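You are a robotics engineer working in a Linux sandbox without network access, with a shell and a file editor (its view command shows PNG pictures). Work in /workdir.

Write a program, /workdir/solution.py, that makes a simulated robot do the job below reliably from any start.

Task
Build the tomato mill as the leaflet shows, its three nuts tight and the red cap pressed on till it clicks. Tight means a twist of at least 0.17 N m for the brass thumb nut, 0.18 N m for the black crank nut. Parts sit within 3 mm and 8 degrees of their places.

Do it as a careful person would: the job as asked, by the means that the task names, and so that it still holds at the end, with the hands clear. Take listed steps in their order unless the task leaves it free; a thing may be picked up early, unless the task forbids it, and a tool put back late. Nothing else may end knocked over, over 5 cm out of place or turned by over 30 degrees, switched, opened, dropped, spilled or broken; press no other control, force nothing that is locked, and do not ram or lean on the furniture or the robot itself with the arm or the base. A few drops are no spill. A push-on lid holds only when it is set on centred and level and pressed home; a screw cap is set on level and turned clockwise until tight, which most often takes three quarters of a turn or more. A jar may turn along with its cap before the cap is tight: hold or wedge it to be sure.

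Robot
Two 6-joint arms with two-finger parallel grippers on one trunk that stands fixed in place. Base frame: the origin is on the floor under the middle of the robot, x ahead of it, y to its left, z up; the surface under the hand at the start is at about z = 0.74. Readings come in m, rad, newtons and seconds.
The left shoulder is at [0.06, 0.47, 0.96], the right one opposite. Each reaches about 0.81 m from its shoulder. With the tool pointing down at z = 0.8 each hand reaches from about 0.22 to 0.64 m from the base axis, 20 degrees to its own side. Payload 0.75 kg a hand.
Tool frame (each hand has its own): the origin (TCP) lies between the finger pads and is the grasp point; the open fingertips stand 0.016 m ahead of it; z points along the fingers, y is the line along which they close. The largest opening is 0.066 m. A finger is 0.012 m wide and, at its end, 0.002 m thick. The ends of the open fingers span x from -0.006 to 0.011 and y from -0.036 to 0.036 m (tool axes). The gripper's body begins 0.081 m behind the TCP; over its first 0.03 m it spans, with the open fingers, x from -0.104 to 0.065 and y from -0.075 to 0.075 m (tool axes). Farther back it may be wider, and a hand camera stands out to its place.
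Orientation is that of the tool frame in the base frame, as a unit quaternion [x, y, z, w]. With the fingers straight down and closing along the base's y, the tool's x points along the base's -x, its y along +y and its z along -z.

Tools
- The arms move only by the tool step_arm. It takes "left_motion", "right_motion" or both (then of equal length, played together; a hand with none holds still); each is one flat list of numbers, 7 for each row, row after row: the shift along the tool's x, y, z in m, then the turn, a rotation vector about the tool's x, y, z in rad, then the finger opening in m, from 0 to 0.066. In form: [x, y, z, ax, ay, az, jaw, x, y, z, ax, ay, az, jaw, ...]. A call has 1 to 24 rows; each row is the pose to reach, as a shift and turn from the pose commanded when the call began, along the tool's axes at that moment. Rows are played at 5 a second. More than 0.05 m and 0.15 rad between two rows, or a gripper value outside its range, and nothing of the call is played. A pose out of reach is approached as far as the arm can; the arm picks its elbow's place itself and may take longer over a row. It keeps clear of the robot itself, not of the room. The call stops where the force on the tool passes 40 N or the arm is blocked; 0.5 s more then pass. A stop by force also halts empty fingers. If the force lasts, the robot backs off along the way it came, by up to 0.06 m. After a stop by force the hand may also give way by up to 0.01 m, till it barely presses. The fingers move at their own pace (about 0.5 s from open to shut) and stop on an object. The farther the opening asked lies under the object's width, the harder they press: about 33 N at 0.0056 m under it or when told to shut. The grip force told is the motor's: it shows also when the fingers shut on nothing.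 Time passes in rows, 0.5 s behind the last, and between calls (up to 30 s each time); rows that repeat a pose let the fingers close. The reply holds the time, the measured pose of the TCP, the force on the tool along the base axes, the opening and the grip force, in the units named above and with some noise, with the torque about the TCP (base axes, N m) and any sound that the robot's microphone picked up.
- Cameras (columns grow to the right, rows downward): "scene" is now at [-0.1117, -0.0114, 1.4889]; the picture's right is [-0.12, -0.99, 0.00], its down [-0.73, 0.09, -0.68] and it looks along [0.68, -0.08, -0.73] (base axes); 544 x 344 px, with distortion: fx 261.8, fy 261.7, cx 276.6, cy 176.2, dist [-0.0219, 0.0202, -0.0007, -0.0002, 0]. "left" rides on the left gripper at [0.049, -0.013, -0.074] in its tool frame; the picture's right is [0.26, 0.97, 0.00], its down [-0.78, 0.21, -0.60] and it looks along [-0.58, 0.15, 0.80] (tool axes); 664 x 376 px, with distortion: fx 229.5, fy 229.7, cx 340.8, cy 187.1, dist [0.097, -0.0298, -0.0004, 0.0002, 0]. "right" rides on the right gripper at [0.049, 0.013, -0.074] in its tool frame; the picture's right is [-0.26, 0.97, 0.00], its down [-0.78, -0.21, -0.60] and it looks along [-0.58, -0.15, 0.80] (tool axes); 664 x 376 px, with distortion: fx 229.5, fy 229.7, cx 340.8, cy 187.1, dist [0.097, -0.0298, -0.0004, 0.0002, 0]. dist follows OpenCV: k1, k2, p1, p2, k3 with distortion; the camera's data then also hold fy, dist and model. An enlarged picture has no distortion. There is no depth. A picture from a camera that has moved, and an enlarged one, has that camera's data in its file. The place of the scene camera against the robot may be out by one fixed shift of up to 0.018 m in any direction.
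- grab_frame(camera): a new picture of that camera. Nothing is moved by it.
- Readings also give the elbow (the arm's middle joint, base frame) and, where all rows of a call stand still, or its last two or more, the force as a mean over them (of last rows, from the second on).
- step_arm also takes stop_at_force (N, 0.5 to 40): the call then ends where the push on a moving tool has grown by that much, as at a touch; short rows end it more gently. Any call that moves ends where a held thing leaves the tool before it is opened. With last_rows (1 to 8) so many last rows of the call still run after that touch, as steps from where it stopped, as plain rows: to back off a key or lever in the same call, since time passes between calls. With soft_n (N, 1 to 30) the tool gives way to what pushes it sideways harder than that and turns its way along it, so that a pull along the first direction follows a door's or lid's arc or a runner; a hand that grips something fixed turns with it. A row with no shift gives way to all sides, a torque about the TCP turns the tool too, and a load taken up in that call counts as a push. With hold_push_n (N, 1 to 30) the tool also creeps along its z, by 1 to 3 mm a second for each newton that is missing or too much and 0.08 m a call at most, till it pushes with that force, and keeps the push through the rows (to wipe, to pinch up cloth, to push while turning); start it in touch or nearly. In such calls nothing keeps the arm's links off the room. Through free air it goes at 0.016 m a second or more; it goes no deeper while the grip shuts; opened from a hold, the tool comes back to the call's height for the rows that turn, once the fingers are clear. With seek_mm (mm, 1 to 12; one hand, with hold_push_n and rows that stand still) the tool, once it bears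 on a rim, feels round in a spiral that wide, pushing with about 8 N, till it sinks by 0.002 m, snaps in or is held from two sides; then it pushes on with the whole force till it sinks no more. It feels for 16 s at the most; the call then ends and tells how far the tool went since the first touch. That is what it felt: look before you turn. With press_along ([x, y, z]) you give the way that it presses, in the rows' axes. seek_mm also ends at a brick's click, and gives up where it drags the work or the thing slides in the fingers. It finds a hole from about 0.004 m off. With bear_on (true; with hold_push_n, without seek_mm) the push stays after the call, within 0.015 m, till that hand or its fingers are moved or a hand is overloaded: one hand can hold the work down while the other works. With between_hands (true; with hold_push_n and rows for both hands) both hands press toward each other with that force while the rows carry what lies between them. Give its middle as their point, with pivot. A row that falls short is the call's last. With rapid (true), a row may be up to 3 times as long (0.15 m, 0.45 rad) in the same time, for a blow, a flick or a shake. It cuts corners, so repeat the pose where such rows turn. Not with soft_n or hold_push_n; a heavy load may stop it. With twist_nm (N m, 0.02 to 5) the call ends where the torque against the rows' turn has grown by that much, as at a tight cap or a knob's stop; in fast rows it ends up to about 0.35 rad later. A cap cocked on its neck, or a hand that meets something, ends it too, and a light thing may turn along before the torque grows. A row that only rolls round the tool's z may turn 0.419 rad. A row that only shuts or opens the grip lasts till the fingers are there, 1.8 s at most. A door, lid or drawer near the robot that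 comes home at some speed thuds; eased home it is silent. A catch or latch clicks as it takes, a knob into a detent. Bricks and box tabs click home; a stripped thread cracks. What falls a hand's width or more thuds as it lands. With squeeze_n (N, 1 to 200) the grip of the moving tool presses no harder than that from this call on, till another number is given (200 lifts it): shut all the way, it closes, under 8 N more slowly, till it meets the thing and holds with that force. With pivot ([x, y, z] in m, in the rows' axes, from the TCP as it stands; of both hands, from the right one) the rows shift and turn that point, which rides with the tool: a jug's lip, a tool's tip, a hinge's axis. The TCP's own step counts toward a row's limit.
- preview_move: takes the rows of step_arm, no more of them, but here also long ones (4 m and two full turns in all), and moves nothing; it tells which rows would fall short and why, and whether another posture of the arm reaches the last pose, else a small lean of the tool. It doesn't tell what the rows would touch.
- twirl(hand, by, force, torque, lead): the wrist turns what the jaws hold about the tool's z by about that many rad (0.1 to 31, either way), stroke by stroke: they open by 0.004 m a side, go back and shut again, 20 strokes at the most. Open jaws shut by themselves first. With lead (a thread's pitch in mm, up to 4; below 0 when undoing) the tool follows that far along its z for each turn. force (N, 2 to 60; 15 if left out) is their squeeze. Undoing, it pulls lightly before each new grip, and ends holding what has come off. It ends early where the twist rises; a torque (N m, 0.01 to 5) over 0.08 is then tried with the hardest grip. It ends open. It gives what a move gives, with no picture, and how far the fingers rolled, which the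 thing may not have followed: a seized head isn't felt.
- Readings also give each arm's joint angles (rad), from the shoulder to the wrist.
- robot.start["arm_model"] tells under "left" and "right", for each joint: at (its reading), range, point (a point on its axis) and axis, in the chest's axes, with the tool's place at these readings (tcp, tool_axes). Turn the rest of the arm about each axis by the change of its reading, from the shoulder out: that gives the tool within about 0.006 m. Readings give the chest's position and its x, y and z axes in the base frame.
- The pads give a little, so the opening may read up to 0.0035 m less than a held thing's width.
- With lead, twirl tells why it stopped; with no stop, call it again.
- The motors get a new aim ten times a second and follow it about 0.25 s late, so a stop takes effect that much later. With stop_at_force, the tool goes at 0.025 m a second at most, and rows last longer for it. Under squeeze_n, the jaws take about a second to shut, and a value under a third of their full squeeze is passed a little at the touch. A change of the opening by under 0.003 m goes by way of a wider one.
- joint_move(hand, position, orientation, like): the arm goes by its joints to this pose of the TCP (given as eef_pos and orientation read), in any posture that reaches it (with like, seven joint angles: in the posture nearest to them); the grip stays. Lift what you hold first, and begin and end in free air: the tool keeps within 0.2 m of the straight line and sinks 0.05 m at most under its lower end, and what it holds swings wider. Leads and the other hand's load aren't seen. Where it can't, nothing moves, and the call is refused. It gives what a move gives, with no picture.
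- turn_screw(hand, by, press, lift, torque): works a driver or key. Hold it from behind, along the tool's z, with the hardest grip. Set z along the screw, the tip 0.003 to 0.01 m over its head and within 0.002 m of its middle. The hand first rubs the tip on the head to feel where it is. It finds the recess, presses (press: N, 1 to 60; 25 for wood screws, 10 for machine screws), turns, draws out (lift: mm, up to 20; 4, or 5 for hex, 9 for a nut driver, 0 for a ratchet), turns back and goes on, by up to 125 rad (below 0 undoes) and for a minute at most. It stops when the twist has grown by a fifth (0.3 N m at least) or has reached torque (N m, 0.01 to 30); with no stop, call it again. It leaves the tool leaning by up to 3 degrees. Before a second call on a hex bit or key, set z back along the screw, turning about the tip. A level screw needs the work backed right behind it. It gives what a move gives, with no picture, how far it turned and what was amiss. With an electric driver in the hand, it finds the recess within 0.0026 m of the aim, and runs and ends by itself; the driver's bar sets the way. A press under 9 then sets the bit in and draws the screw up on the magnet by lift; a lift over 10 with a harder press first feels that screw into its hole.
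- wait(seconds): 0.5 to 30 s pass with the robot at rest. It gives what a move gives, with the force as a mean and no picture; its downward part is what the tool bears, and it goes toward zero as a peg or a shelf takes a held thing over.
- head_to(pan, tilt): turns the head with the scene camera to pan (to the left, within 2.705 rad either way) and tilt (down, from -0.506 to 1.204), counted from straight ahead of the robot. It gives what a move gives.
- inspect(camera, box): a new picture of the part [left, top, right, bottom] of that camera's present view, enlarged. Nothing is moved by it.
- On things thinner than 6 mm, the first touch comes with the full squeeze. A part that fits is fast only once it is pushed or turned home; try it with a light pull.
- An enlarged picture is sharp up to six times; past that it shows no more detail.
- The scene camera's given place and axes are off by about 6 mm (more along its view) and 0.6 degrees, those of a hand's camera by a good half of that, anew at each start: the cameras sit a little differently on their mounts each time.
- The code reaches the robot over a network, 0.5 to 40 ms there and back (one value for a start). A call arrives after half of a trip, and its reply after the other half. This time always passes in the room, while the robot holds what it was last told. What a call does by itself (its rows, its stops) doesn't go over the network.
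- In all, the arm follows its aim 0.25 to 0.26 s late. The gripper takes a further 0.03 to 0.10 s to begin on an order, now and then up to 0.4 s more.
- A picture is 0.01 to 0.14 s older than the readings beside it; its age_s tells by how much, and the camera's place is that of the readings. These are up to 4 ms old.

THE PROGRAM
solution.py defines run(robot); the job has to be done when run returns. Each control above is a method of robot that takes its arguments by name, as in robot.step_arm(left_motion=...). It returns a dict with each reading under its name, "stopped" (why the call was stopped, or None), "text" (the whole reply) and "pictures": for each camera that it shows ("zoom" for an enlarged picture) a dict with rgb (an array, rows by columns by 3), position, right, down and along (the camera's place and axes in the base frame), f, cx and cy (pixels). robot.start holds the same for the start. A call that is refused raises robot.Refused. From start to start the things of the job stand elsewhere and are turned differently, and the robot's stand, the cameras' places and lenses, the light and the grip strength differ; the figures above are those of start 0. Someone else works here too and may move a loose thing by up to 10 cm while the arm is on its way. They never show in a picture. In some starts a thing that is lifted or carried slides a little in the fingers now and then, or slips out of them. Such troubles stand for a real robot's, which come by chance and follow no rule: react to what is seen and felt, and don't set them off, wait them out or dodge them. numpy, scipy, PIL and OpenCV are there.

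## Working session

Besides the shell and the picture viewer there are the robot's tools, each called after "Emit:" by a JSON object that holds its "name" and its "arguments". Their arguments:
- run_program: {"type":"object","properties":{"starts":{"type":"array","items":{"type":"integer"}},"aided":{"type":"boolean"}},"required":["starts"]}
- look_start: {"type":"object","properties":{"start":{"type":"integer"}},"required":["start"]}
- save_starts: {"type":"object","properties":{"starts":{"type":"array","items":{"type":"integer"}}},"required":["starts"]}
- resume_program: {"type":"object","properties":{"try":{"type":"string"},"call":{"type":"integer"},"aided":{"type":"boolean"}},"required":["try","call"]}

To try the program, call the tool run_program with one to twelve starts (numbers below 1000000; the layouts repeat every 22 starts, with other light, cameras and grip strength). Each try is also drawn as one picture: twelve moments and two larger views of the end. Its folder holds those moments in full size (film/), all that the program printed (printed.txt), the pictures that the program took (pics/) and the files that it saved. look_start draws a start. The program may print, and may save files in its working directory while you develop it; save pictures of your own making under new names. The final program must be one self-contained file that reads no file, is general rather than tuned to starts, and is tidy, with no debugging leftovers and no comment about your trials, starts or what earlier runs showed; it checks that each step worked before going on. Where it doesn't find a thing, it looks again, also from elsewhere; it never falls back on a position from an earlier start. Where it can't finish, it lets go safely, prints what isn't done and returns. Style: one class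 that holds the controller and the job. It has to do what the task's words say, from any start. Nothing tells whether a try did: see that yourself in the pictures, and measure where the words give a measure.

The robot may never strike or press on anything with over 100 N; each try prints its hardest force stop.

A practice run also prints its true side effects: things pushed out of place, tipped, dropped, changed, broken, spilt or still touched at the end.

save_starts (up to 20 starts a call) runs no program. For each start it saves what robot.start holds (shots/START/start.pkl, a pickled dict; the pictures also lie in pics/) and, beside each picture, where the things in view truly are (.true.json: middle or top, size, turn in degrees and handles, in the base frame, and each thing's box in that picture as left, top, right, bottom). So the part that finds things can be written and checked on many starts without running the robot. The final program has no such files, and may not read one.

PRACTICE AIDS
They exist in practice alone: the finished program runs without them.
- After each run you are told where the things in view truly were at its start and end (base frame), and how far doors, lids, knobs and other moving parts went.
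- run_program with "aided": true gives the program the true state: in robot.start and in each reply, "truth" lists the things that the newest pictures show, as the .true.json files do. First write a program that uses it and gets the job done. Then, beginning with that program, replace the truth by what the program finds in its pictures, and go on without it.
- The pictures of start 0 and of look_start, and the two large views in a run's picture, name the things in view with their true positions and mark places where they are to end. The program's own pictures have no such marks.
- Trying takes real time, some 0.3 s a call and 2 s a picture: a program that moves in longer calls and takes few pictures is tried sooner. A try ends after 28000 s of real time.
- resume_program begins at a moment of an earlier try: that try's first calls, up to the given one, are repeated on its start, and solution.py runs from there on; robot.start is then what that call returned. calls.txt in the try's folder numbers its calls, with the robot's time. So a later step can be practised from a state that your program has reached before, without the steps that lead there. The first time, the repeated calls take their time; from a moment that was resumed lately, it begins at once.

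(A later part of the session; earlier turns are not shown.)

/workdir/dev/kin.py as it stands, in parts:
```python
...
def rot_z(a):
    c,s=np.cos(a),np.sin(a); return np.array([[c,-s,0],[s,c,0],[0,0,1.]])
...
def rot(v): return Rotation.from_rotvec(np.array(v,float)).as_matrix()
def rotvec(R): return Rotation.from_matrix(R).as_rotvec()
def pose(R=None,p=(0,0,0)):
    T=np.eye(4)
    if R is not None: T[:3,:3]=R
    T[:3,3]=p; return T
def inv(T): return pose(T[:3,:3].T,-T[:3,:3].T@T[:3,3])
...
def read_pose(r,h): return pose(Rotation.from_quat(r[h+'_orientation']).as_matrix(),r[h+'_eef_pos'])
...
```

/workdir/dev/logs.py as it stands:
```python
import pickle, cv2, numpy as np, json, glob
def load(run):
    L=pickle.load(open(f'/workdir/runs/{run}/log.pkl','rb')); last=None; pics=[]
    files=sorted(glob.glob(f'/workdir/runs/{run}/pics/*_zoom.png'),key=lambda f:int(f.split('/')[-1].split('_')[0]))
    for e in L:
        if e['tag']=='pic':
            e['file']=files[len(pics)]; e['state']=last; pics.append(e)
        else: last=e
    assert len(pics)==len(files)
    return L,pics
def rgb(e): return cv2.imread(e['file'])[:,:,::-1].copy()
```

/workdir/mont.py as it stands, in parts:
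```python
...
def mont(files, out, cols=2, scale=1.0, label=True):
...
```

View /workdir/v/a.png

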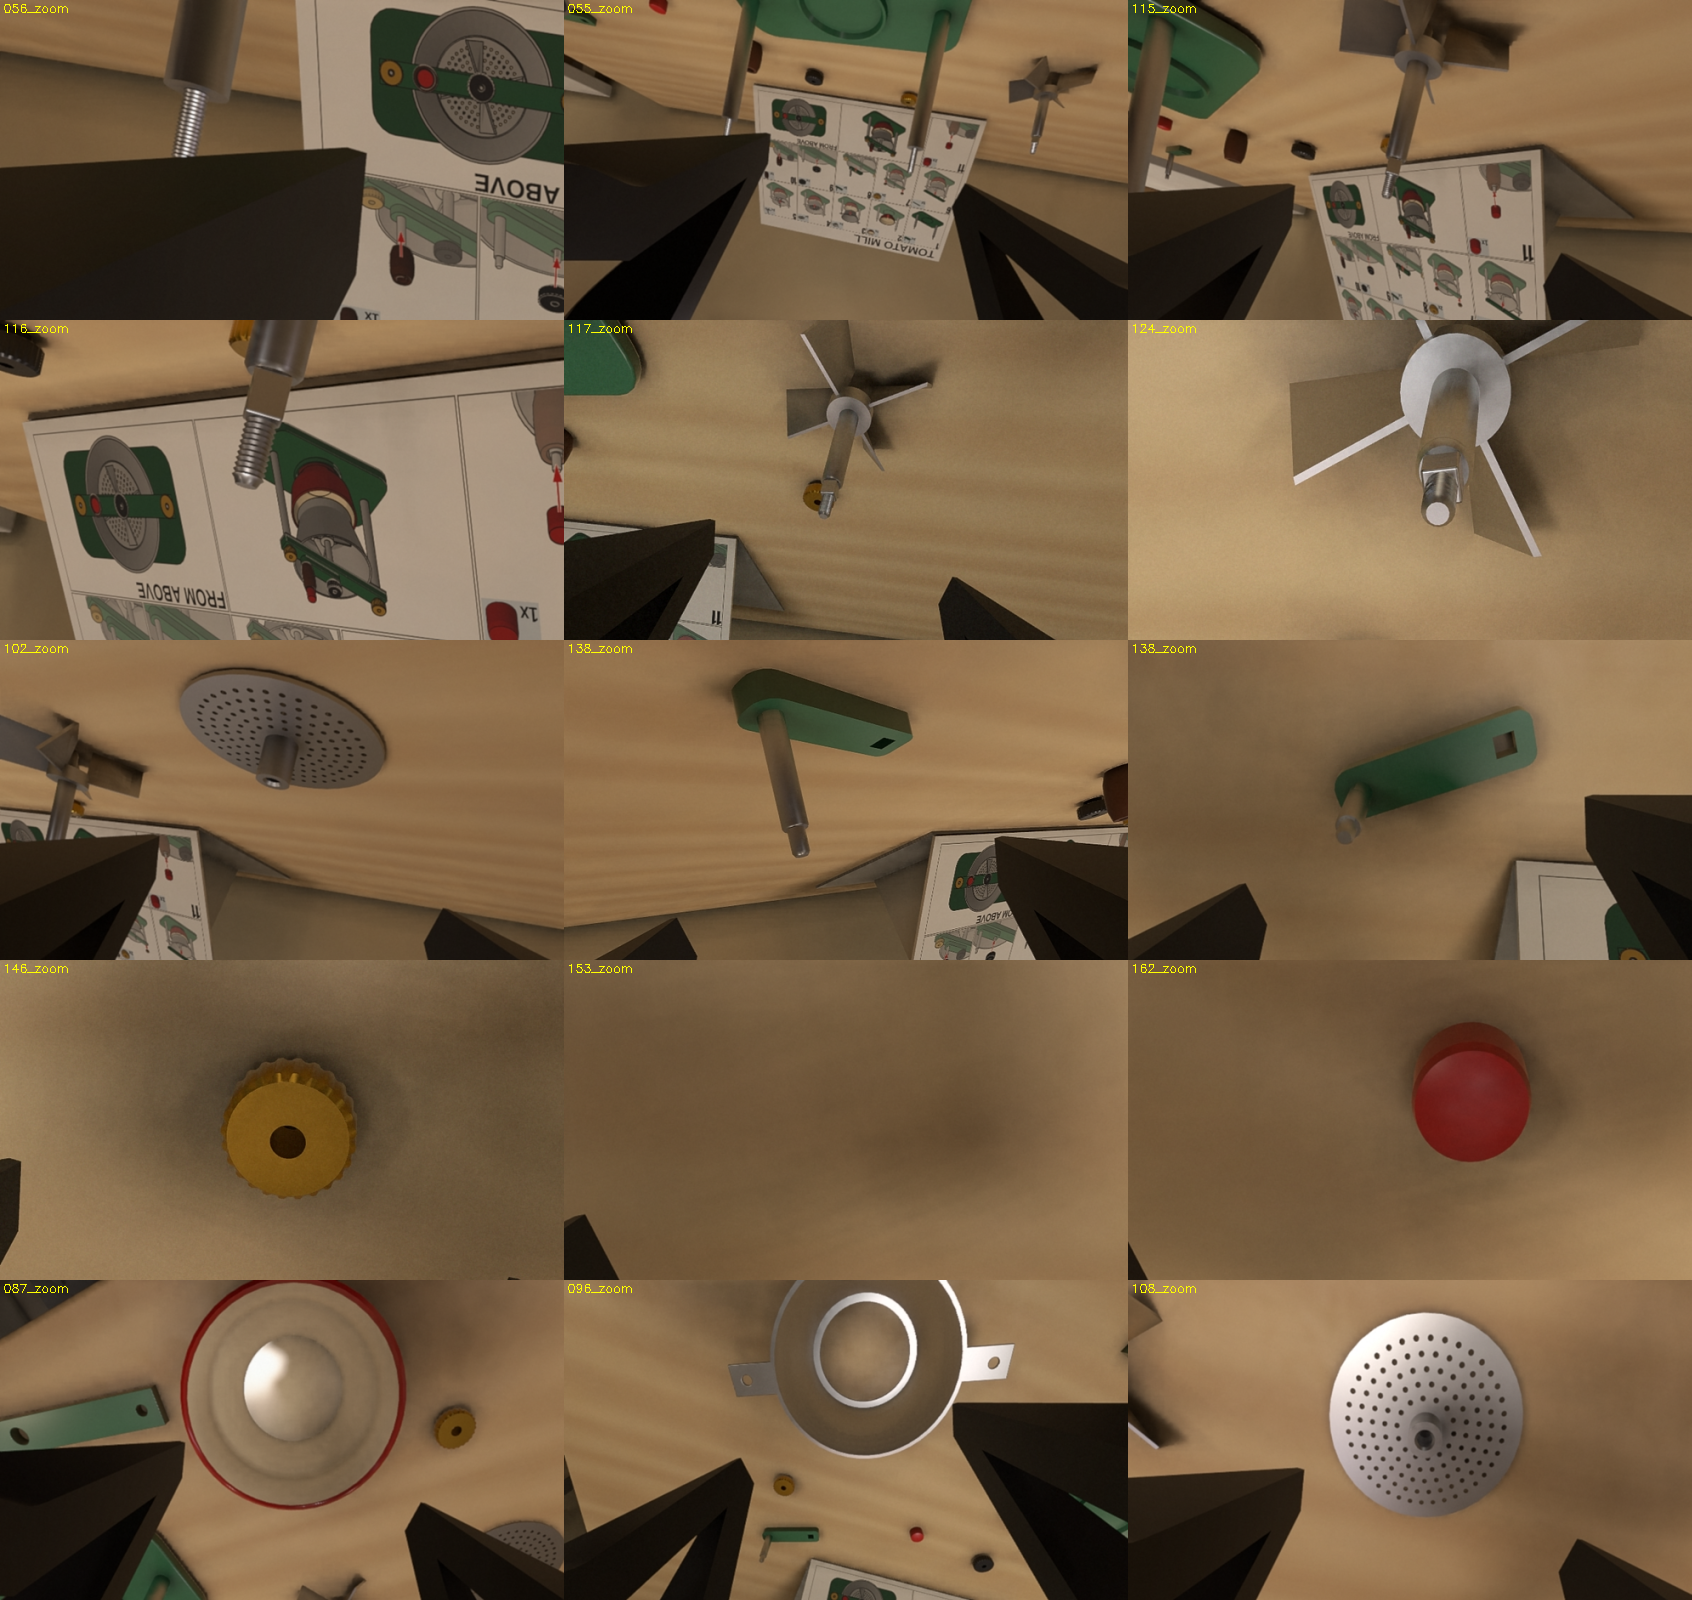

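```bash
cd /workdir && cat > dev/vis.py <<'EOF'
import cv2
import numpy as np
from scipy.spatial import ConvexHull
from kin import *
MM = 0.001

def apply(T, P):
    return np.asarray(P) @ T[:3, :3].T + T[:3, 3]

def unit(v):
    return v / (np.linalg.norm(v, axis=-1, keepdims=True) + 1e-12)

class Shape:
    """A rigid part as cone surfaces, convex blocks and visible edges. Built in mm, kept in m."""
    STEP = 0.25

    def __init__(self):
        self.cones = np.zeros((0, 6))
        self.outlined = np.zeros(0, bool)
        self.blocks = []
        self.curves = []

    def curve(self, points, closed=False):
        P = np.array(points, float)
        if closed:
            P = np.vstack([P, P[:1]])
        run = np.r_[0, np.cumsum(np.linalg.norm(np.diff(P, axis=0), axis=1))]
        self.curves.append((P * MM, run * MM))
        return self

    def circle(self, r, z, at=(0, 0)):
        a = np.linspace(0, 2 * np.pi, 96, endpoint=False)
        return self.curve(np.c_[at[0] + r * np.cos(a), at[1] + r * np.sin(a), np.full(96, z)], True)

    def lathe(self, profile, at=(0, 0), rims=(), sides=()):
        """A body of revolution; rims: corners that show as circles; sides: stretches with an outline."""
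        cones = [[*at, *a, *b] for a, b in zip(profile, profile[1:])]
        self.cones = np.vstack([self.cones, np.array(cones) * MM])
        self.outlined = np.r_[self.outlined, [i in sides for i in range(len(cones))]]
        for i in rims:
            self.circle(*profile[i], at)
        return self

    def block(self, corners):
        planes = ConvexHull(np.array(corners, float) * MM).equations
        self.blocks.append(np.unique(planes.round(7), axis=0))
        return self

    def prism(self, outline, z0, z1, uprights=False, foot=True):
        low, top = (np.c_[outline, np.full(len(outline), z)] for z in (z0, z1))
        self.block(np.vstack([low, top])).curve(top, True)
        if foot:
            self.curve(low, True)
        if uprights:
            for ends in zip(low, top):
                self.curve(ends)
        return self

    def edges(self, eye, spacing):
        """Points and tangents of the edges and outlines, for an eye in the part's frame."""
        curves = list(self.curves)
        for x, y, r0, z0, r1, z1 in self.cones[self.outlined]:
            dx, dy = eye[0] - x, eye[1] - y
            c = (r0 + (r1 - r0) * (eye[2] - z0) / (z1 - z0)) / (np.hypot(dx, dy) + 1e-9)
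            if abs(c) < 0.97:
                for a in np.arctan2(dy, dx) + np.arccos(c) * np.array([1, -1]):
                    ends = np.array([[x + r * np.cos(a), y + r * np.sin(a), z] for r, z in ((r0, z0), (r1, z1))])
                    curves.append((ends, np.array([0, np.hypot(r1 - r0, z1 - z0)])))
        points, tangents = [], []
        for P, run in curves:
            n = max(int(run[-1] / spacing), 8 if len(P) > 40 else 1)
            at = (np.arange(n) + 0.5) * run[-1] / n
            i = np.searchsorted(run, at) - 1
            t = unit(P[i + 1] - P[i])
            points.append(P[i] + t * (at - run[i])[:, None])
            tangents.append(t)
        return np.vstack(points), np.vstack(tangents)

    def hides(self, P, eye, slack=0.0002):
        """Which of the points P the part hides from the eye; a slack below 0 swells the blocks."""
        D = eye - P
        near = 0.0008 / np.linalg.norm(D, axis=1)
        hidden = np.zeros(len(P), bool)
        with np.errstate(divide='ignore', invalid='ignore'):
            for x, y, r0, z0, r1, z1 in self.cones:
                px, py = P[:, 0] - x, P[:, 1] - y
                if z0 == z1:
                    t = (z0 - P[:, 2]) / D[:, 2]
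                    r = np.hypot(px + t * D[:, 0], py + t * D[:, 1])
                    hidden |= (t > near) & (t < 1) & (r > min(r0, r1)) & (r < max(r0, r1))
                    continue
                k = (r1 - r0) / (z1 - z0)
                r, dr = r0 - 0.00005 + k * (P[:, 2] - z0), k * D[:, 2]
                a = D[:, 0] ** 2 + D[:, 1] ** 2 - dr ** 2
                b = px * D[:, 0] + py * D[:, 1] - r * dr
                root = np.sqrt(b * b - a * (px * px + py * py - r * r))
                for t in ((-b - root) / a, (-b + root) / a):
                    z = P[:, 2] + t * D[:, 2]
                    hidden |= (t > near) & (t < 1) & (z > min(z0, z1)) & (z < max(z0, z1))
            for planes in self.blocks:
                rate = D @ planes[:, :3].T
                t = -(P @ planes[:, :3].T + planes[:, 3] + slack) / rate
                enter = np.where(rate < 0, t, 0).max(axis=1)
                leave = np.where(rate >= 0, t, 1).min(axis=1)
                hidden |= (np.maximum(enter, 0) < np.minimum(leave, 1))
        return hidden

def rounded(x0, x1, half, r):
    corners = [(x1 - r, half - r), (x0 + r, half - r), (x0 + r, r - half), (x1 - r, r - half)]
    return np.array([(x + r * np.cos(a), y + r * np.sin(a)) for i, (x, y) in enumerate(corners)
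                     for a in np.linspace(0, np.pi / 2, 7) + i * np.pi / 2])

def oblong(x0, x1, half):
    return np.array([(x1, half), (x0, half), (x0, -half), (x1, -half)], float)

class Picture:
    """An undistorted picture; eye is the camera's pose in the frame that parts are given in."""

    def __init__(self, rgb, f, cx, cy, eye):
        self.rgb, self.f, self.centre, self.eye = rgb, f, np.array([cx, cy]), eye
        self.size = np.array(rgb.shape[1::-1])
        image = cv2.GaussianBlur(rgb.astype(np.float32), (0, 0), 0.8)
        log = np.log(image + 14)
        grey = log.mean(axis=2, keepdims=True)
        self.image = grey + 2.0 * cv2.GaussianBlur(log - grey, (0, 0), 0.7)
        self.smaller = None

    def halved(self):
        if self.smaller is None:
            self.smaller = Picture(cv2.pyrDown(self.rgb), self.f / 2, *self.centre / 2, self.eye)
        self.smaller.eye = self.eye
        return self.smaller

    def project(self, P):
        C = apply(inv(self.eye), P)
        return self.centre + self.f * C[..., :2] / np.maximum(C[..., 2:], 1e-4), C[..., 2]

    def on_plane(self, uv, z):
        ray = np.r_[(np.asarray(uv) - self.centre) / self.f, 1.0] @ self.eye[:3, :3].T
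        return self.eye[:3, 3] + ray * (z - self.eye[2, 3]) / ray[2]

    def outline(self, parts, screens=(), pixels=5.0, margin=3):
        """Visible edge points of (shape, pose) pairs: in space, in the picture, and their normals there."""
        eye = self.eye[:3, 3]
        found = []
        for shape, T in parts:
            local = apply(inv(T), eye)
            depth = min(np.linalg.norm(curve[0][0] - local) for curve in shape.curves)
            P, t = shape.edges(local, pixels * max(depth, 0.05) / self.f)
            found.append((apply(T, P), t @ T[:3, :3].T))
        P, t = (np.vstack(x) for x in zip(*found))
        uv, depth = self.project(P)
        keep = (depth > 0.02) & np.all((uv > margin) & (uv < self.size - 1 - margin), axis=1)
        P, t, uv, depth = P[keep], t[keep], uv[keep], depth[keep]
        along = (self.project(P + 1e-4 * t)[0] - uv) * depth[:, None] / (1e-4 * self.f)
        keep = np.linalg.norm(along, axis=1) > 0.25
        for group, slack in ((parts, 0.0002), (screens, -0.001)):
            for shape, T in group:
                back = inv(T)
                keep[keep] = ~shape.hides(apply(back, P[keep]), apply(back, eye), slack)
        return P[keep], uv[keep], unit(along[keep])[:, ::-1] * [1, -1]

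    def steps_across(self, uv, normal, reach):
        """Strength and sub-pixel offset of the edges that lie along each normal within reach."""
        s = np.arange(-reach - 2, reach + 3)
        side = normal[:, ::-1] * [1, -1]
        line = uv[:, None] + s[:, None] * normal[:, None]
        profile = sum(cv2.remap(self.image, (line + k * side[:, None]).astype(np.float32), None, cv2.INTER_LINEAR,
                                borderMode=cv2.BORDER_REPLICATE) for k in (-1.5, 0, 1.5)) / 3
        g = np.linalg.norm(profile[:, 2:] - profile[:, :-2], axis=2)
        a, b, c = g[:, :-2], g[:, 1:-1], g[:, 2:]
        peak = (b > a) & (b >= c)
        offset = s[2:-2] + np.where(peak, 0.5 * (a - c) / np.minimum(a - 2 * b + c, -1e-9), 0)
        strength = np.maximum(b - 0.035, 0)
        return np.where(peak, strength / (strength + 0.1), 0), offset

    def direction_field(self):
        """Edge directions as doubled angles, saturating with contrast."""
        gx, gy = (cv2.Sobel(self.image, cv2.CV_32F, i, 1 - i, scale=0.25) for i in (1, 0))
        xx, yy, xy = (gx * gx).sum(2), (gy * gy).sum(2), (gx * gy).sum(2)
        return np.dstack([xx - yy, 2 * xy]) / (xx + yy + 0.15 ** 2)[..., None]

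def nudged(T, x, pivot):
    """T shifted by x[:3] and turned by x[3:] about the pivot."""
    R = rot(x[3:])
    return pose(R, pivot + x[:3] - R @ pivot) @ T

def fit(pictures, parts, pivot, prior, screens=(), reaches=(6, 4, 3, 2), start=None):
    """Moves the parts as one body till their edges meet the pictures' edges.

    The move is a shift and a turn about the pivot, with the covariance prior.
    Returns the move, its information from the pictures, and the share of edges that were met."""
    x = np.zeros(6) if start is None else np.array(start, float)
    stiff = np.linalg.inv(prior)
    info, share = np.zeros((6, 6)), 0.0
    for reach in reaches:
        rows, strengths, offsets = [], [], []
        moved = [(shape, nudged(T, x, pivot)) for shape, T in parts]
        for picture in pictures:
            spread = 1
            while reach > 6 * spread:
                picture, spread = picture.halved(), 2 * spread
            P, uv, normal = picture.outline(moved, screens)
            if len(P) < 4:
                continue
            C = apply(inv(picture.eye), P)
            grad = np.c_[normal, -(normal * C[:, :2]).sum(1) / C[:, 2]] * (picture.f / C[:, 2:])
            grad = grad @ picture.eye[:3, :3].T
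            rows.append(np.c_[grad, np.cross(P - pivot - x[:3], grad)])
            strength, offset = picture.steps_across(uv, normal, 7)
            strengths.append(strength)
            offsets.append(offset)
        if not rows:
            return x, info, 0.0
        J, strength, offset = np.vstack(rows), np.vstack(strengths), np.vstack(offsets)
        step, each = np.zeros(6), np.arange(len(J))
        for width in reach / spread * np.array([1.0, 0.8, 0.6, 0.5, 0.5]):
            miss = offset - (J @ step)[:, None]
            score = strength * np.exp(-0.5 * (miss / width) ** 2)
            best = score.argmax(axis=1)
            weight = score[each, best] / (1 + (miss[each, best] / width) ** 2) / (4 * width ** 2)
            info = J.T @ (J * weight[:, None])
            step = np.linalg.solve(info + stiff, J.T @ (weight * offset[each, best]) - stiff @ x)
        x = np.r_[x[:3] + step[:3], rotvec(rot(step[3:]) @ rot(x[3:]))]
        share = float(np.mean((np.abs(miss[each, best]) < 1.2) & (strength[each, best] > 0.2)))
    return x, info, share

def slide(picture, parts, reach, screens=(), count=3):
    """The best shifts, in pixels and at most reach, of the parts' outline over the picture."""
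    _, uv, _ = picture.outline(parts, margin=-reach)
    if len(uv) < 4:
        return []
    scale = 1
    while np.ptp(uv, axis=0).max() / scale > 130 and scale < 4:
        picture, scale = picture.halved(), 2 * scale
    reach = int(reach / scale) + 1
    _, uv, normal = picture.outline(parts, screens, pixels=2.5, margin=-reach // 2)
    if len(uv) < 4:
        return []
    pad = 2 * reach + 2
    field = np.pad(cv2.GaussianBlur(picture.direction_field(), (0, 0), 1.0), ((pad, pad), (pad, pad), (0, 0)))
    cell = np.round(uv).astype(int)
    low = cell.min(axis=0)
    template = np.zeros((*(np.ptp(cell, axis=0) + 1)[::-1], 2), np.float32)
    np.add.at(template, (cell[:, 1] - low[1], cell[:, 0] - low[0]),
              np.c_[normal[:, 0] ** 2 - normal[:, 1] ** 2, 2 * normal[:, 0] * normal[:, 1]] / len(uv))
    u, v = low + pad - reach
    window = field[v:v + template.shape[0] + 2 * reach, u:u + template.shape[1] + 2 * reach]
    score = cv2.matchTemplate(window, template, cv2.TM_CCORR)
    v, u = np.nonzero(score >= cv2.dilate(score, np.ones((5, 5), np.uint8)))
    order = np.argsort(-score[v, u])[:count]
    return [(score[v[i], u[i]], (np.array([u[i], v[i]]) - reach) * scale) for i in order]
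EOF
cat > dev/shapes.py <<'EOF'
from vis import *
D0=dict(
 st_l=115,st_w=60,st_r=18,st_h=10,st_ro=41,st_ri=37.5,st_rh=15,st_px=94,st_pr=8,st_ph=135,st_sh=158,
 bw_r=60,bw_ri=57,bw_h=52,bw_b=31,bw_bz=5,
 hp_r=74,hp_ri=71.5,hp_h=66,hp_lo=48,hp_li=42,hp_lz=3,hp_tx=106,hp_tw=14,hp_hx=94,hp_hr=4,hp_tz=66,
 sv_r=47,sv_t=2,sv_hr=8,sv_h=20,sv_ho=4.5,sv_hi=3.5,
 ro_hr=11,ro_h0=20,ro_h1=30,ro_sr=5.5,ro_sh=70,ro_q=4,ro_qh=80,ro_h=92,ro_br=43,ro_by0=-7,ro_by1=7,ro_bz=26,ro_bi=10,
 br_l=106,br_w=12,br_h=10,br_hx=94,br_hr=4,br_c=6.5,
 cr_x0=-10,cr_x1=69,cr_w=10,cr_r=7,cr_h=10,cr_q=4.3,cr_px=60,cr_pr=4.5,cr_ph=46,cr_tr=3,cr_th=55,
 gr_r=13,gr_e=10,gr_h=36,gr_i=5.5,gr_m=12.2,
 bn_r=12.5,bn_t=11.3,bn_h=13,bn_i=3.2,bn_z0=4,bn_z1=12,
 kn_r=14,kn_t=12.8,kn_h=14,kn_i=3.2,kn_z0=4,kn_z1=13,
 cp_r=9,cp_h=14,cp_t=8,cp_z=12.5)
import json,os
if os.path.exists('/workdir/dev/dims.json'): D0.update(json.load(open('/workdir/dev/dims.json')))
class NS:
    def __init__(s,d): s.__dict__.update(d)
def make(name,D=None):
    d=NS(D or D0); s=Shape()
    if name=='stand':
        s.prism(rounded(-d.st_l,d.st_l,d.st_w,d.st_r),0,d.st_h,foot=False)
        s.lathe([(d.st_ro,d.st_h),(d.st_ro,d.st_rh),(d.st_ri,d.st_rh),(d.st_ri,d.st_h)],rims=(0,1,2,3))
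        for x in(-d.st_px,d.st_px):
            s.lathe([(d.st_pr,d.st_h),(d.st_pr,d.st_ph),(3,d.st_ph),(3,d.st_sh-1),(2,d.st_sh),(0,d.st_sh)],(x,0),rims=(1,4),sides=(0,2))
    if name=='bowl':
        s.lathe([(0,d.bw_bz),(d.bw_b,d.bw_bz),(48,22),(d.bw_ri,d.bw_h),(d.bw_r,d.bw_h),(52,22),(33,0)],rims=(1,3,4))
    if name=='hopper':
        s.lathe([(d.hp_li,0),(d.hp_li,d.hp_lz),(d.hp_lo,d.hp_lz),(d.hp_lo,10),(d.hp_ri,d.hp_h),(d.hp_r,d.hp_h),(d.hp_lo+2.5,10),(d.hp_lo+2.5,0),(d.hp_li,0)],rims=(1,2,4,5),sides=(5,))
        for g in(1,-1):
            s.block([(g*x,y,z) for x in(72,d.hp_tx) for y in(-d.hp_tw,d.hp_tw) for z in(d.hp_tz-2.5,d.hp_tz)])
            s.curve([(g*74,d.hp_tw,d.hp_tz),(g*d.hp_tx,d.hp_tw,d.hp_tz),(g*d.hp_tx,-d.hp_tw,d.hp_tz),(g*74,-d.hp_tw,d.hp_tz)]).circle(d.hp_hr,d.hp_tz,(g*d.hp_hx,0))
    if name=='sieve':
        s.lathe([(d.sv_r,0),(d.sv_r,d.sv_t),(d.sv_hr,d.sv_t),(d.sv_hr,d.sv_h),(d.sv_ho,d.sv_h),(0,d.sv_h)],rims=(1,2,3,4),sides=(2,))
    if name=='rotor':
        s.lathe([(0,d.ro_h0),(d.ro_hr,d.ro_h0),(d.ro_hr,d.ro_h1),(d.ro_sr,d.ro_h1),(d.ro_sr,d.ro_sh),(0,d.ro_sh)],rims=(2,4),sides=(1,3))
        s.prism(oblong(-d.ro_q,d.ro_q,d.ro_q),d.ro_sh,d.ro_qh,True,foot=False)
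        s.lathe([(3,d.ro_qh),(3,d.ro_h-1),(2,d.ro_h),(0,d.ro_h)],rims=(2,),sides=(0,))
        for k in range(4):
            c=np.array([(d.ro_bi,d.ro_by0,0),(d.ro_br,d.ro_by0,0),(d.ro_br,d.ro_by1,d.ro_bz),(d.ro_bi,d.ro_by1,d.ro_bz)])
            R=rot_z(k*np.pi/2).T
            s.block(np.vstack([c+[0,.7,0],c-[0,.7,0]])@R).curve(c[1:]@R)
    if name=='bridge':
        s.prism(oblong(-d.br_l,d.br_l,d.br_w),0,d.br_h,True).circle(d.br_c,d.br_h)
        for x in(-d.br_hx,d.br_hx): s.circle(d.br_hr,d.br_h,(x,0))
    if name=='crank':
        s.prism(rounded(d.cr_x0,d.cr_x1,d.cr_w,d.cr_r),0,d.cr_h).curve(np.c_[oblong(-d.cr_q,d.cr_q,d.cr_q),[d.cr_h]*4],True)
        s.lathe([(d.cr_pr,d.cr_h),(d.cr_pr,d.cr_ph),(d.cr_tr,d.cr_ph),(d.cr_tr,d.cr_th-1),(d.cr_tr-1,d.cr_th),(0,d.cr_th)],(d.cr_px,0),rims=(0,1,4),sides=(0,2))
    if name=='grip':
        s.lathe([(0,0),(d.gr_e,0),(d.gr_m,9),(d.gr_r,18),(d.gr_m,27),(d.gr_e,d.gr_h),(d.gr_i,d.gr_h),(0,d.gr_h)],rims=(1,5,6),sides=(1,2,3,4))
    if name in('brass','black'):
        k='bn_' if name=='brass' else 'kn_'; r,t,h,i,z0,z1=(getattr(d,k+x) for x in('r','t','h','i','z0','z1'))
        s.lathe([(0,z0),(r,z0),(r,z1),(t,h),(i,h),(0,h)],rims=(1,3,4),sides=(1,))
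    if name=='cap':
        s.lathe([(0,0),(d.cp_r,0),(d.cp_r,d.cp_z),(d.cp_t,d.cp_h),(0,d.cp_h)],rims=(1,2),sides=(1,))
    return s
NAMES={'tomato mill stand':'stand','sauce bowl':'bowl','mill hopper':'hopper','sieve disc':'sieve','mill rotor':'rotor','mill bridge':'bridge','mill crank':'crank','wooden grip':'grip','brass thumb nut':'brass','black crank nut':'black','red grip cap':'cap'}
def truth_parts(things):
    out=[]
    for t in things:
        if t['name'] in NAMES:
            n=NAMES[t['name']]; T=pose(rot_z(np.radians(t['yaw'])),[*t['centre'][:2],0.74])
            if n=='crank': T=T@pose(None,[-0.0295,0,0])
            out.append((n,T))
    return out
def picture(e):
    from logs import rgb
    p=e['pic']; R=np.c_[p['right'],p['down'],p['along']]; U,_,V=np.linalg.svd(R)
    return Picture(rgb(e),p['f'],p['cx'],p['cy'],pose(U@V,p['position']))
def draw(pic,parts,screens=(),scale=2,crop=None,pixels=4):
    im=cv2.resize(pic.rgb[:,:,::-1],None,fx=scale,fy=scale,interpolation=cv2.INTER_CUBIC)
    P,uv,n=pic.outline(parts,screens,pixels)
    for p in (uv+0.5)*scale-0.5: cv2.circle(im,tuple(np.round(p*16).astype(int).tolist()),10,(255,255,0),-1,cv2.LINE_AA,4)
    if crop and len(uv):
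        a=np.maximum((uv.min(0)-crop)*scale,0).astype(int); b=((uv.max(0)+crop)*scale).astype(int); im=im[a[1]:b[1],a[0]:b[0]]
    return im
def fitsize(im,w,h):
    k=min(w/im.shape[1],h/im.shape[0]); return cv2.resize(im,None,fx=k,fy=k,interpolation=cv2.INTER_AREA if k<1 else cv2.INTER_CUBIC)
def locate(pic,parts,pivot,prior,reach,screens=(),reaches=(6,4,3,2)):
    best=None
    for sc,sh in slide(pic,parts,reach,screens):
        uv,z=pic.project(pivot); d=pic.eye[:3,:2]@sh*z/pic.f
        if prior[2,2]<1e-7:
            d=pic.on_plane(uv+sh,pivot[2])-pivot
        x,info,share=fit([pic],parts,pivot,prior,screens,reaches,np.r_[d,0,0,0])
        if best is None or share>best[2]: best=(x,info,share)
    return best
EOF
cat > dev/t1.py <<'EOF'
import sys; sys.path.insert(0,'/workdir/dev'); sys.path.insert(0,'/workdir')
from logs import *; from shapes import *; from mont import mont
import time
L,P=load('006_start0'); tp=truth_parts(P[0]['truth']); ims=[]; seen=set()
for e in P[1:13]:
    n=NAMES[e['name']]
    if n in seen: continue
    seen.add(n)
    pic=picture(e); T=[T for m,T in tp if m==n][0]; s=make(n); t0=time.time()
    piv=T[:3,3]+[0,0,0.01]
    x,info,share=locate(pic,[(s,T)],piv,np.diag([.02,.02,1e-4,1e-4,1e-4,.02])**2,40)
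    print(n,np.round(x[:3]*1000,1),np.round(np.degrees(x[5]),1),round(share,2),round(time.time()-t0,2))
    ims.append(fitsize(draw(pic,[(s,nudged(T,x,piv))],scale=3,crop=12),520,420))
mont(ims,'/workdir/v/a.png',4)
EOF
python3 dev/t1.py
```

```text
stand [-1.3  7.1  0. ] -0.8 0.58 0.04
bowl [-0.7 11.1  0. ] -0.0 0.55 0.02
hopper [-7.3  5.9 -0. ] -0.0 0.68 0.04
sieve [ 0.8 14.4  0. ] -0.0 0.81 0.03
rotor [-5.   7.7 -0. ] 0.0 0.51 0.04
bridge [-4.5  8.9  0. ] -0.8 0.91 0.03
crank [-4.1  7.7 -0. ] -0.1 0.88 0.04
grip [-4.9  6.8  0. ] -0.0 0.96 0.04
brass [-2.7 11.6  0. ] -0.0 0.62 0.03
black [-7.3  5.5 -0. ] -0.0 0.67 0.03
cap [-6.5  5.9 -0. ] -0.0 0.89 0.03
```

View /workdir/v/a.png

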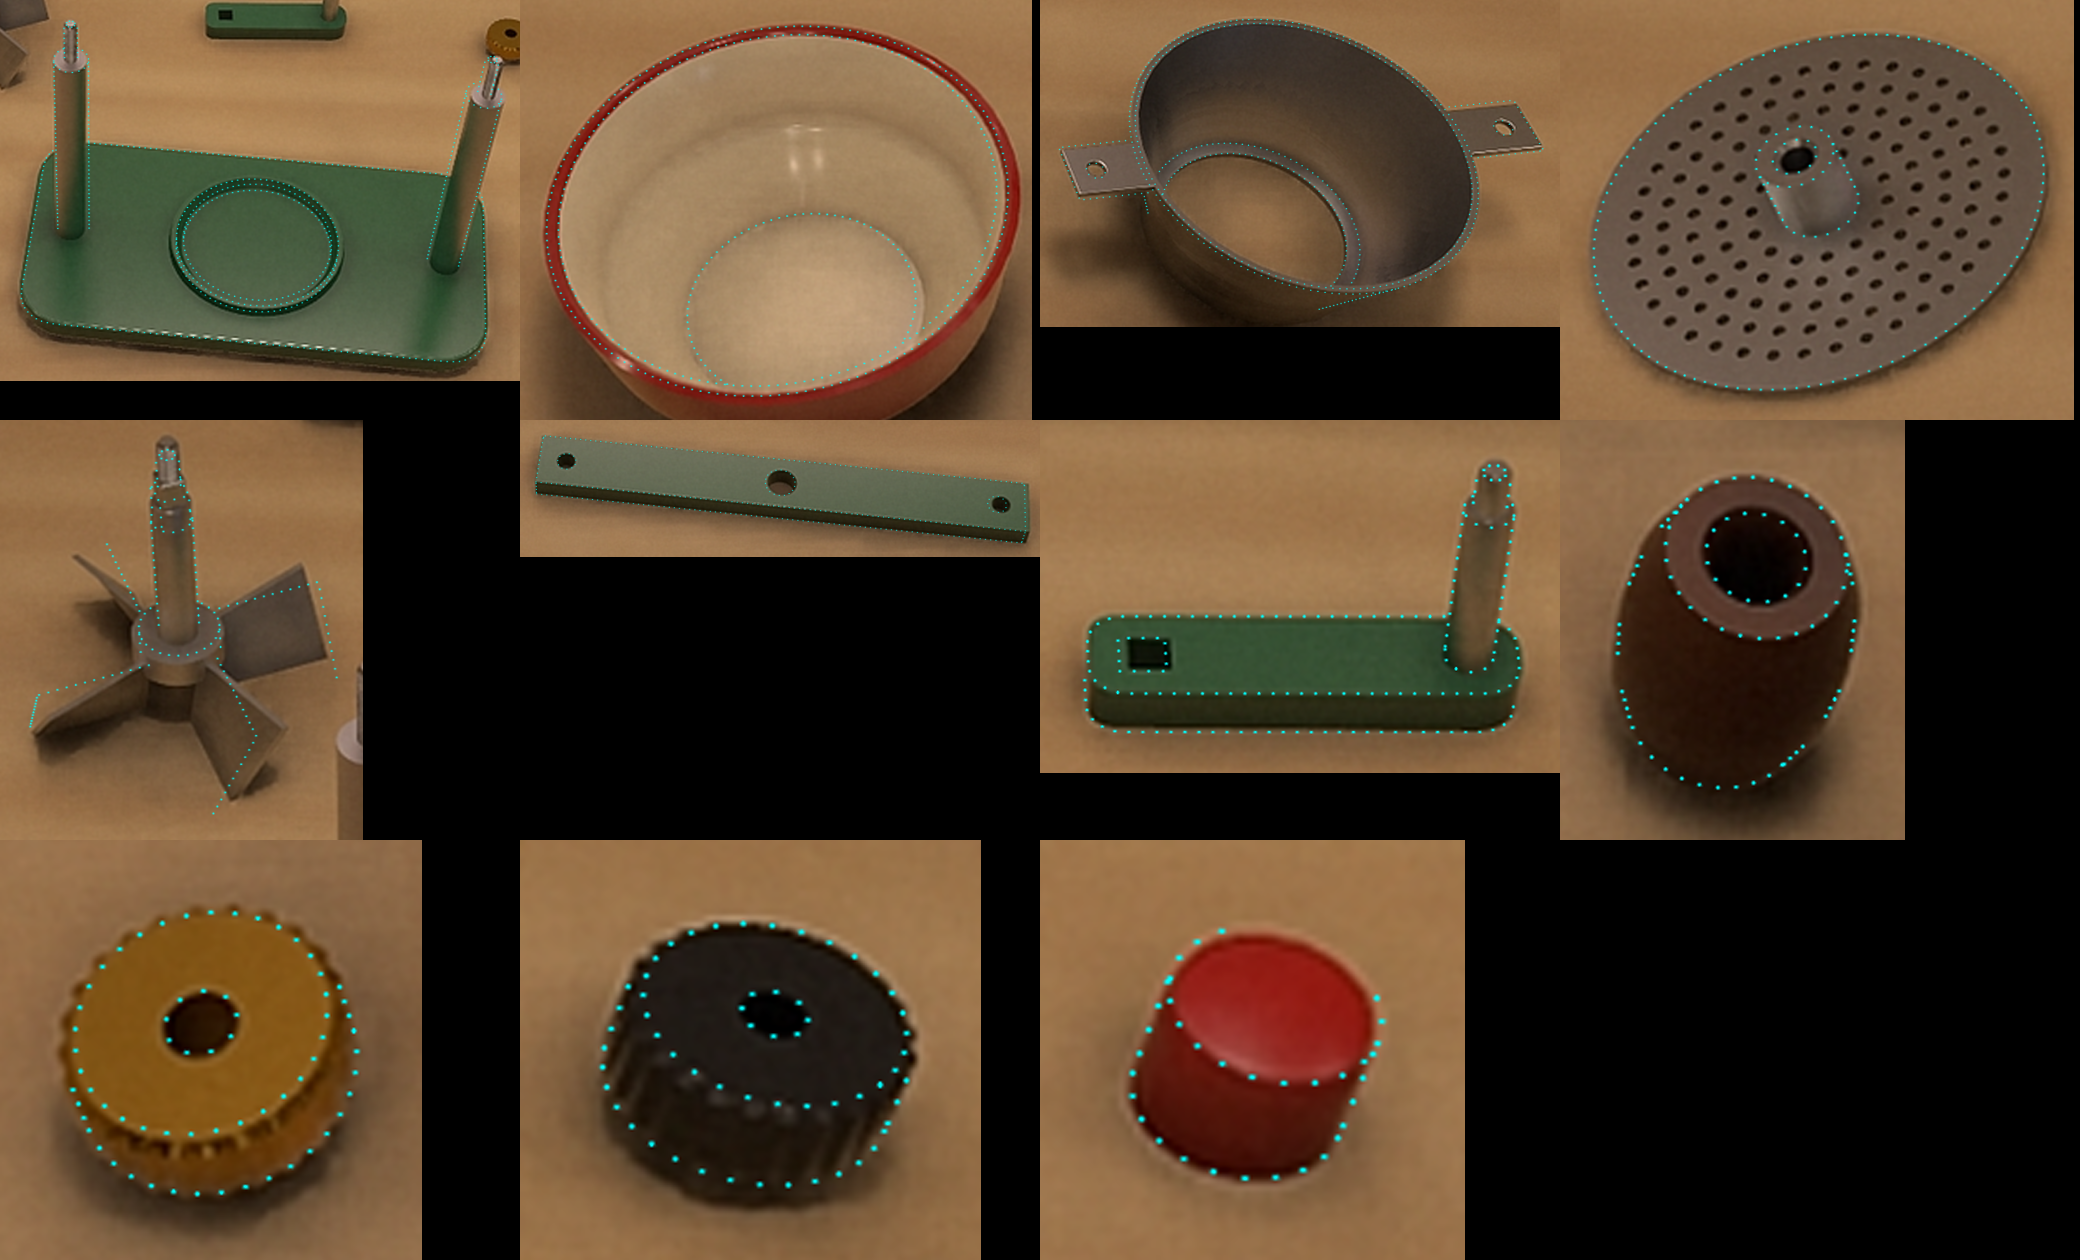

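```bash
cd /workdir && python3 -c "
import sys; sys.path.insert(0,'dev')
from logs import *; from mont import mont
L,P=load('007_start18')
J=[e for e in P if e['name']=='jaw' and e['cam']=='right']
ims=[]
for e in J[:4]:
    im=(np.clip(rgb(e)/255*2.5,0,1)**0.7*255).astype(np.uint8)[:,:,::-1]
    im=cv2.resize(im,None,fx=1.25,fy=1.25,interpolation=cv2.INTER_CUBIC)
    for u in range(0,664,50): cv2.putText(im,str(u),(int(u*1.25),10),0,0.35,(255,0,0)); cv2.line(im,(int(u*1.25),0),(int(u*1.25),470),(255,200,0),1) if u%100==0 else 0
    for v in range(0,377,50): cv2.putText(im,str(v),(0,int(v*1.25)),0,0.35,(255,0,0)); cv2.line(im,(0,int(v*1.25)),(830,int(v*1.25)),(255,200,0),1) if v%100==0 else 0
    ims.append(im); print(e['state']['r']['right_opening'])
mont(ims,'v/a.png',2)
from shapes import *
for h in SIDE:
  X=[inv(read_pose(e['state']['r'],h))@picture(e).eye for e in P if e['cam']==h]
  print(h,np.mean(X,0).round(5),np.std(X,0).max())
"
```

```text
0.0655
0.0444
0.0245
0.0115
left [[ 2.5559e-01 -7.7556e-01 -5.7721e-01  4.8540e-02]
 [ 9.6678e-01  2.0472e-01  1.5303e-01 -1.2890e-02]
 [-5.2000e-04 -5.9715e-01  8.0213e-01 -7.3580e-02]
 [ 0.0000e+00  0.0000e+00  0.0000e+00  1.0000e+00]] 0.0009811606815199481
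right [[-2.5594e-01 -7.7579e-01 -5.7676e-01  4.8360e-02]
 [ 9.6669e-01 -2.0545e-01 -1.5263e-01  1.2810e-02]
 [-9.0000e-05 -5.9661e-01  8.0253e-01 -7.3240e-02]
 [ 0.0000e+00  0.0000e+00  0.0000e+00  1.0000e+00]] 0.0009650771925047749
```

View /workdir/v/a.png

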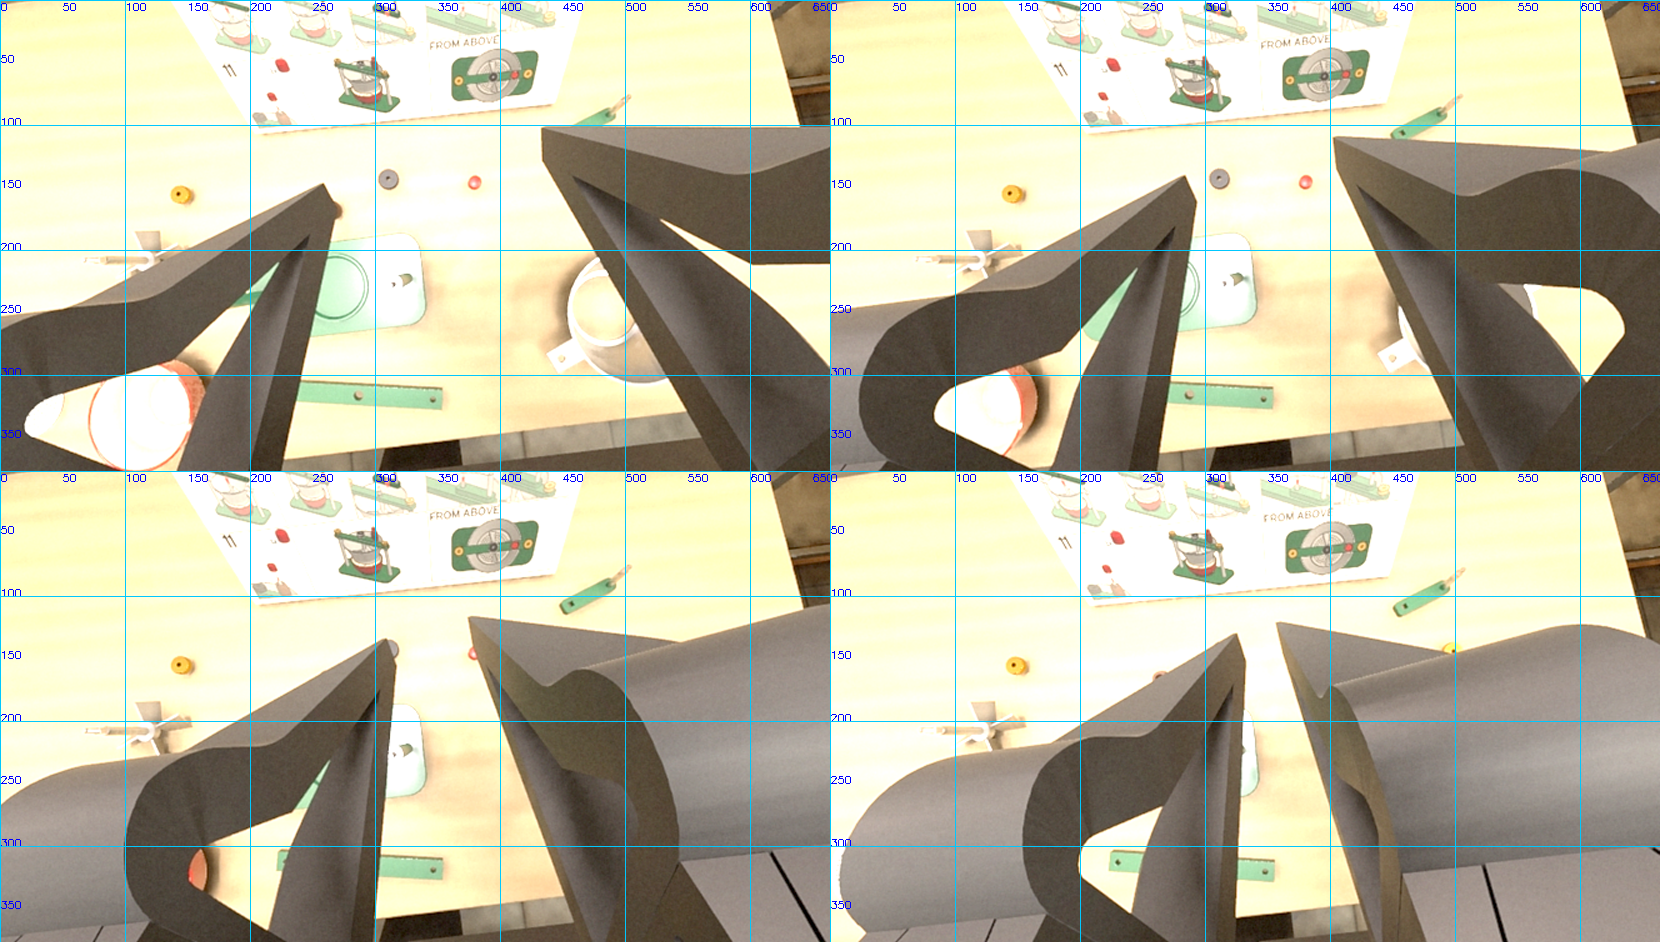

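```bash
cd /workdir && python3 -c "
import sys; sys.path.insert(0,'dev')
from logs import *; from shapes import *
from scipy.optimize import least_squares
L,P=load('007_start18')
J=[e for e in P if e['name']=='jaw' and e['cam']=='right']
pic=picture(J[0]); pic.eye=inv(read_pose(J[0]['state']['r'],'right'))@pic.eye
op=[.0655,.0444,.0245,.0115]
def tri(n,sg,uvs):
    f=lambda X:np.concatenate([pic.project(np.array([X[0],sg*(o/2+X[1]),X[2]]))[0]-uv for o,uv in zip(op,uvs) if uv])
    s=least_squares(f,[0,0,0.]); print(n,(s.x*1000).round(1),np.abs(s.fun).max().round(1))
tri('tip+x L',-1,[(258,147),(284,141),(308,135),(325,131)])
tri('tip-x L',-1,[(269,169),(293,162),(317,155),(332,151)])
tri('tip+x R',1,[(434,102),(403,110),(375,117),(357,122)])
tri('pocket L',-1,[(247,187),(275,180),(303,172),(322,167)])
tri('pocket R',1,[(458,141),(422,150),None,None])
tri('knee L',-1,[(110,240),(168,232),(215,220),(250,212)])
tri('knee R',1,[(590,140),(505,156),(437,172),(393,182)])
tri('bulge L',-1,[None,(24,322),(99,312),(154,303)])
tri('bulgetop L',-1,[None,(60,262),(130,242),(185,232)])
tri('bulgetop R',1,[None,(585,135),(470,159),(408,172)])
tri('outer bulge L',-1,[None,None,None,(8,335)][:3]+[(8,335)])
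def onplane(n,sg,o,uv,y=0):
    ray=pic.eye[:3,:3]@np.r_[(np.array(uv)-pic.centre)/pic.f,1]; X=pic.eye[:3,3]+ray*(sg*(o/2+y)-pic.eye[1,3])/ray[1]; print(n,(X*1000).round(1))
onplane('edge-x L',-1,.0655,(225,376)); onplane('edge-x L',-1,.0444,(260,376));onplane('edge-x R',1,.0655,(583,376))
onplane('kn',-1,.0655,(110,240));onplane('bul',-1,.0444,(24,322));onplane('bul',-1,.0444,(60,262))
"
```

```text
tip+x L [14.3 -2.4 10.7] 0.4
tip-x L [ 5.4 -2.9  9.8] 1.7
tip+x R [14.8  3.2 10.1] 0.4
pocket L [ 9.3 -1.1 -7.3] 1.4
pocket R [ 8.4  4.7 -7.9] 0.4
knee L [ 26.1   2.5 -44.9] 4.4
knee R [ 25.    8.8 -43. ] 1.9
bulge L [ 30.3   5.2 -61.4] 0.9
bulgetop L [ 33.9   2.1 -56.4] 3.3
bulgetop R [ 32.8   9.7 -52.4] 2.3
outer bulge L [  4.2  82.9 -46.2] 0.0
edge-x L [-13.3 -32.8 -54.1]
edge-x L [-11.3 -22.2 -55.4]
edge-x R [  3.1  32.8 -63. ]
kn [ 27.7 -32.8 -46.5]
bul [ 32.6 -22.2 -62.9]
bul [ 34.4 -22.2 -57.5]
```

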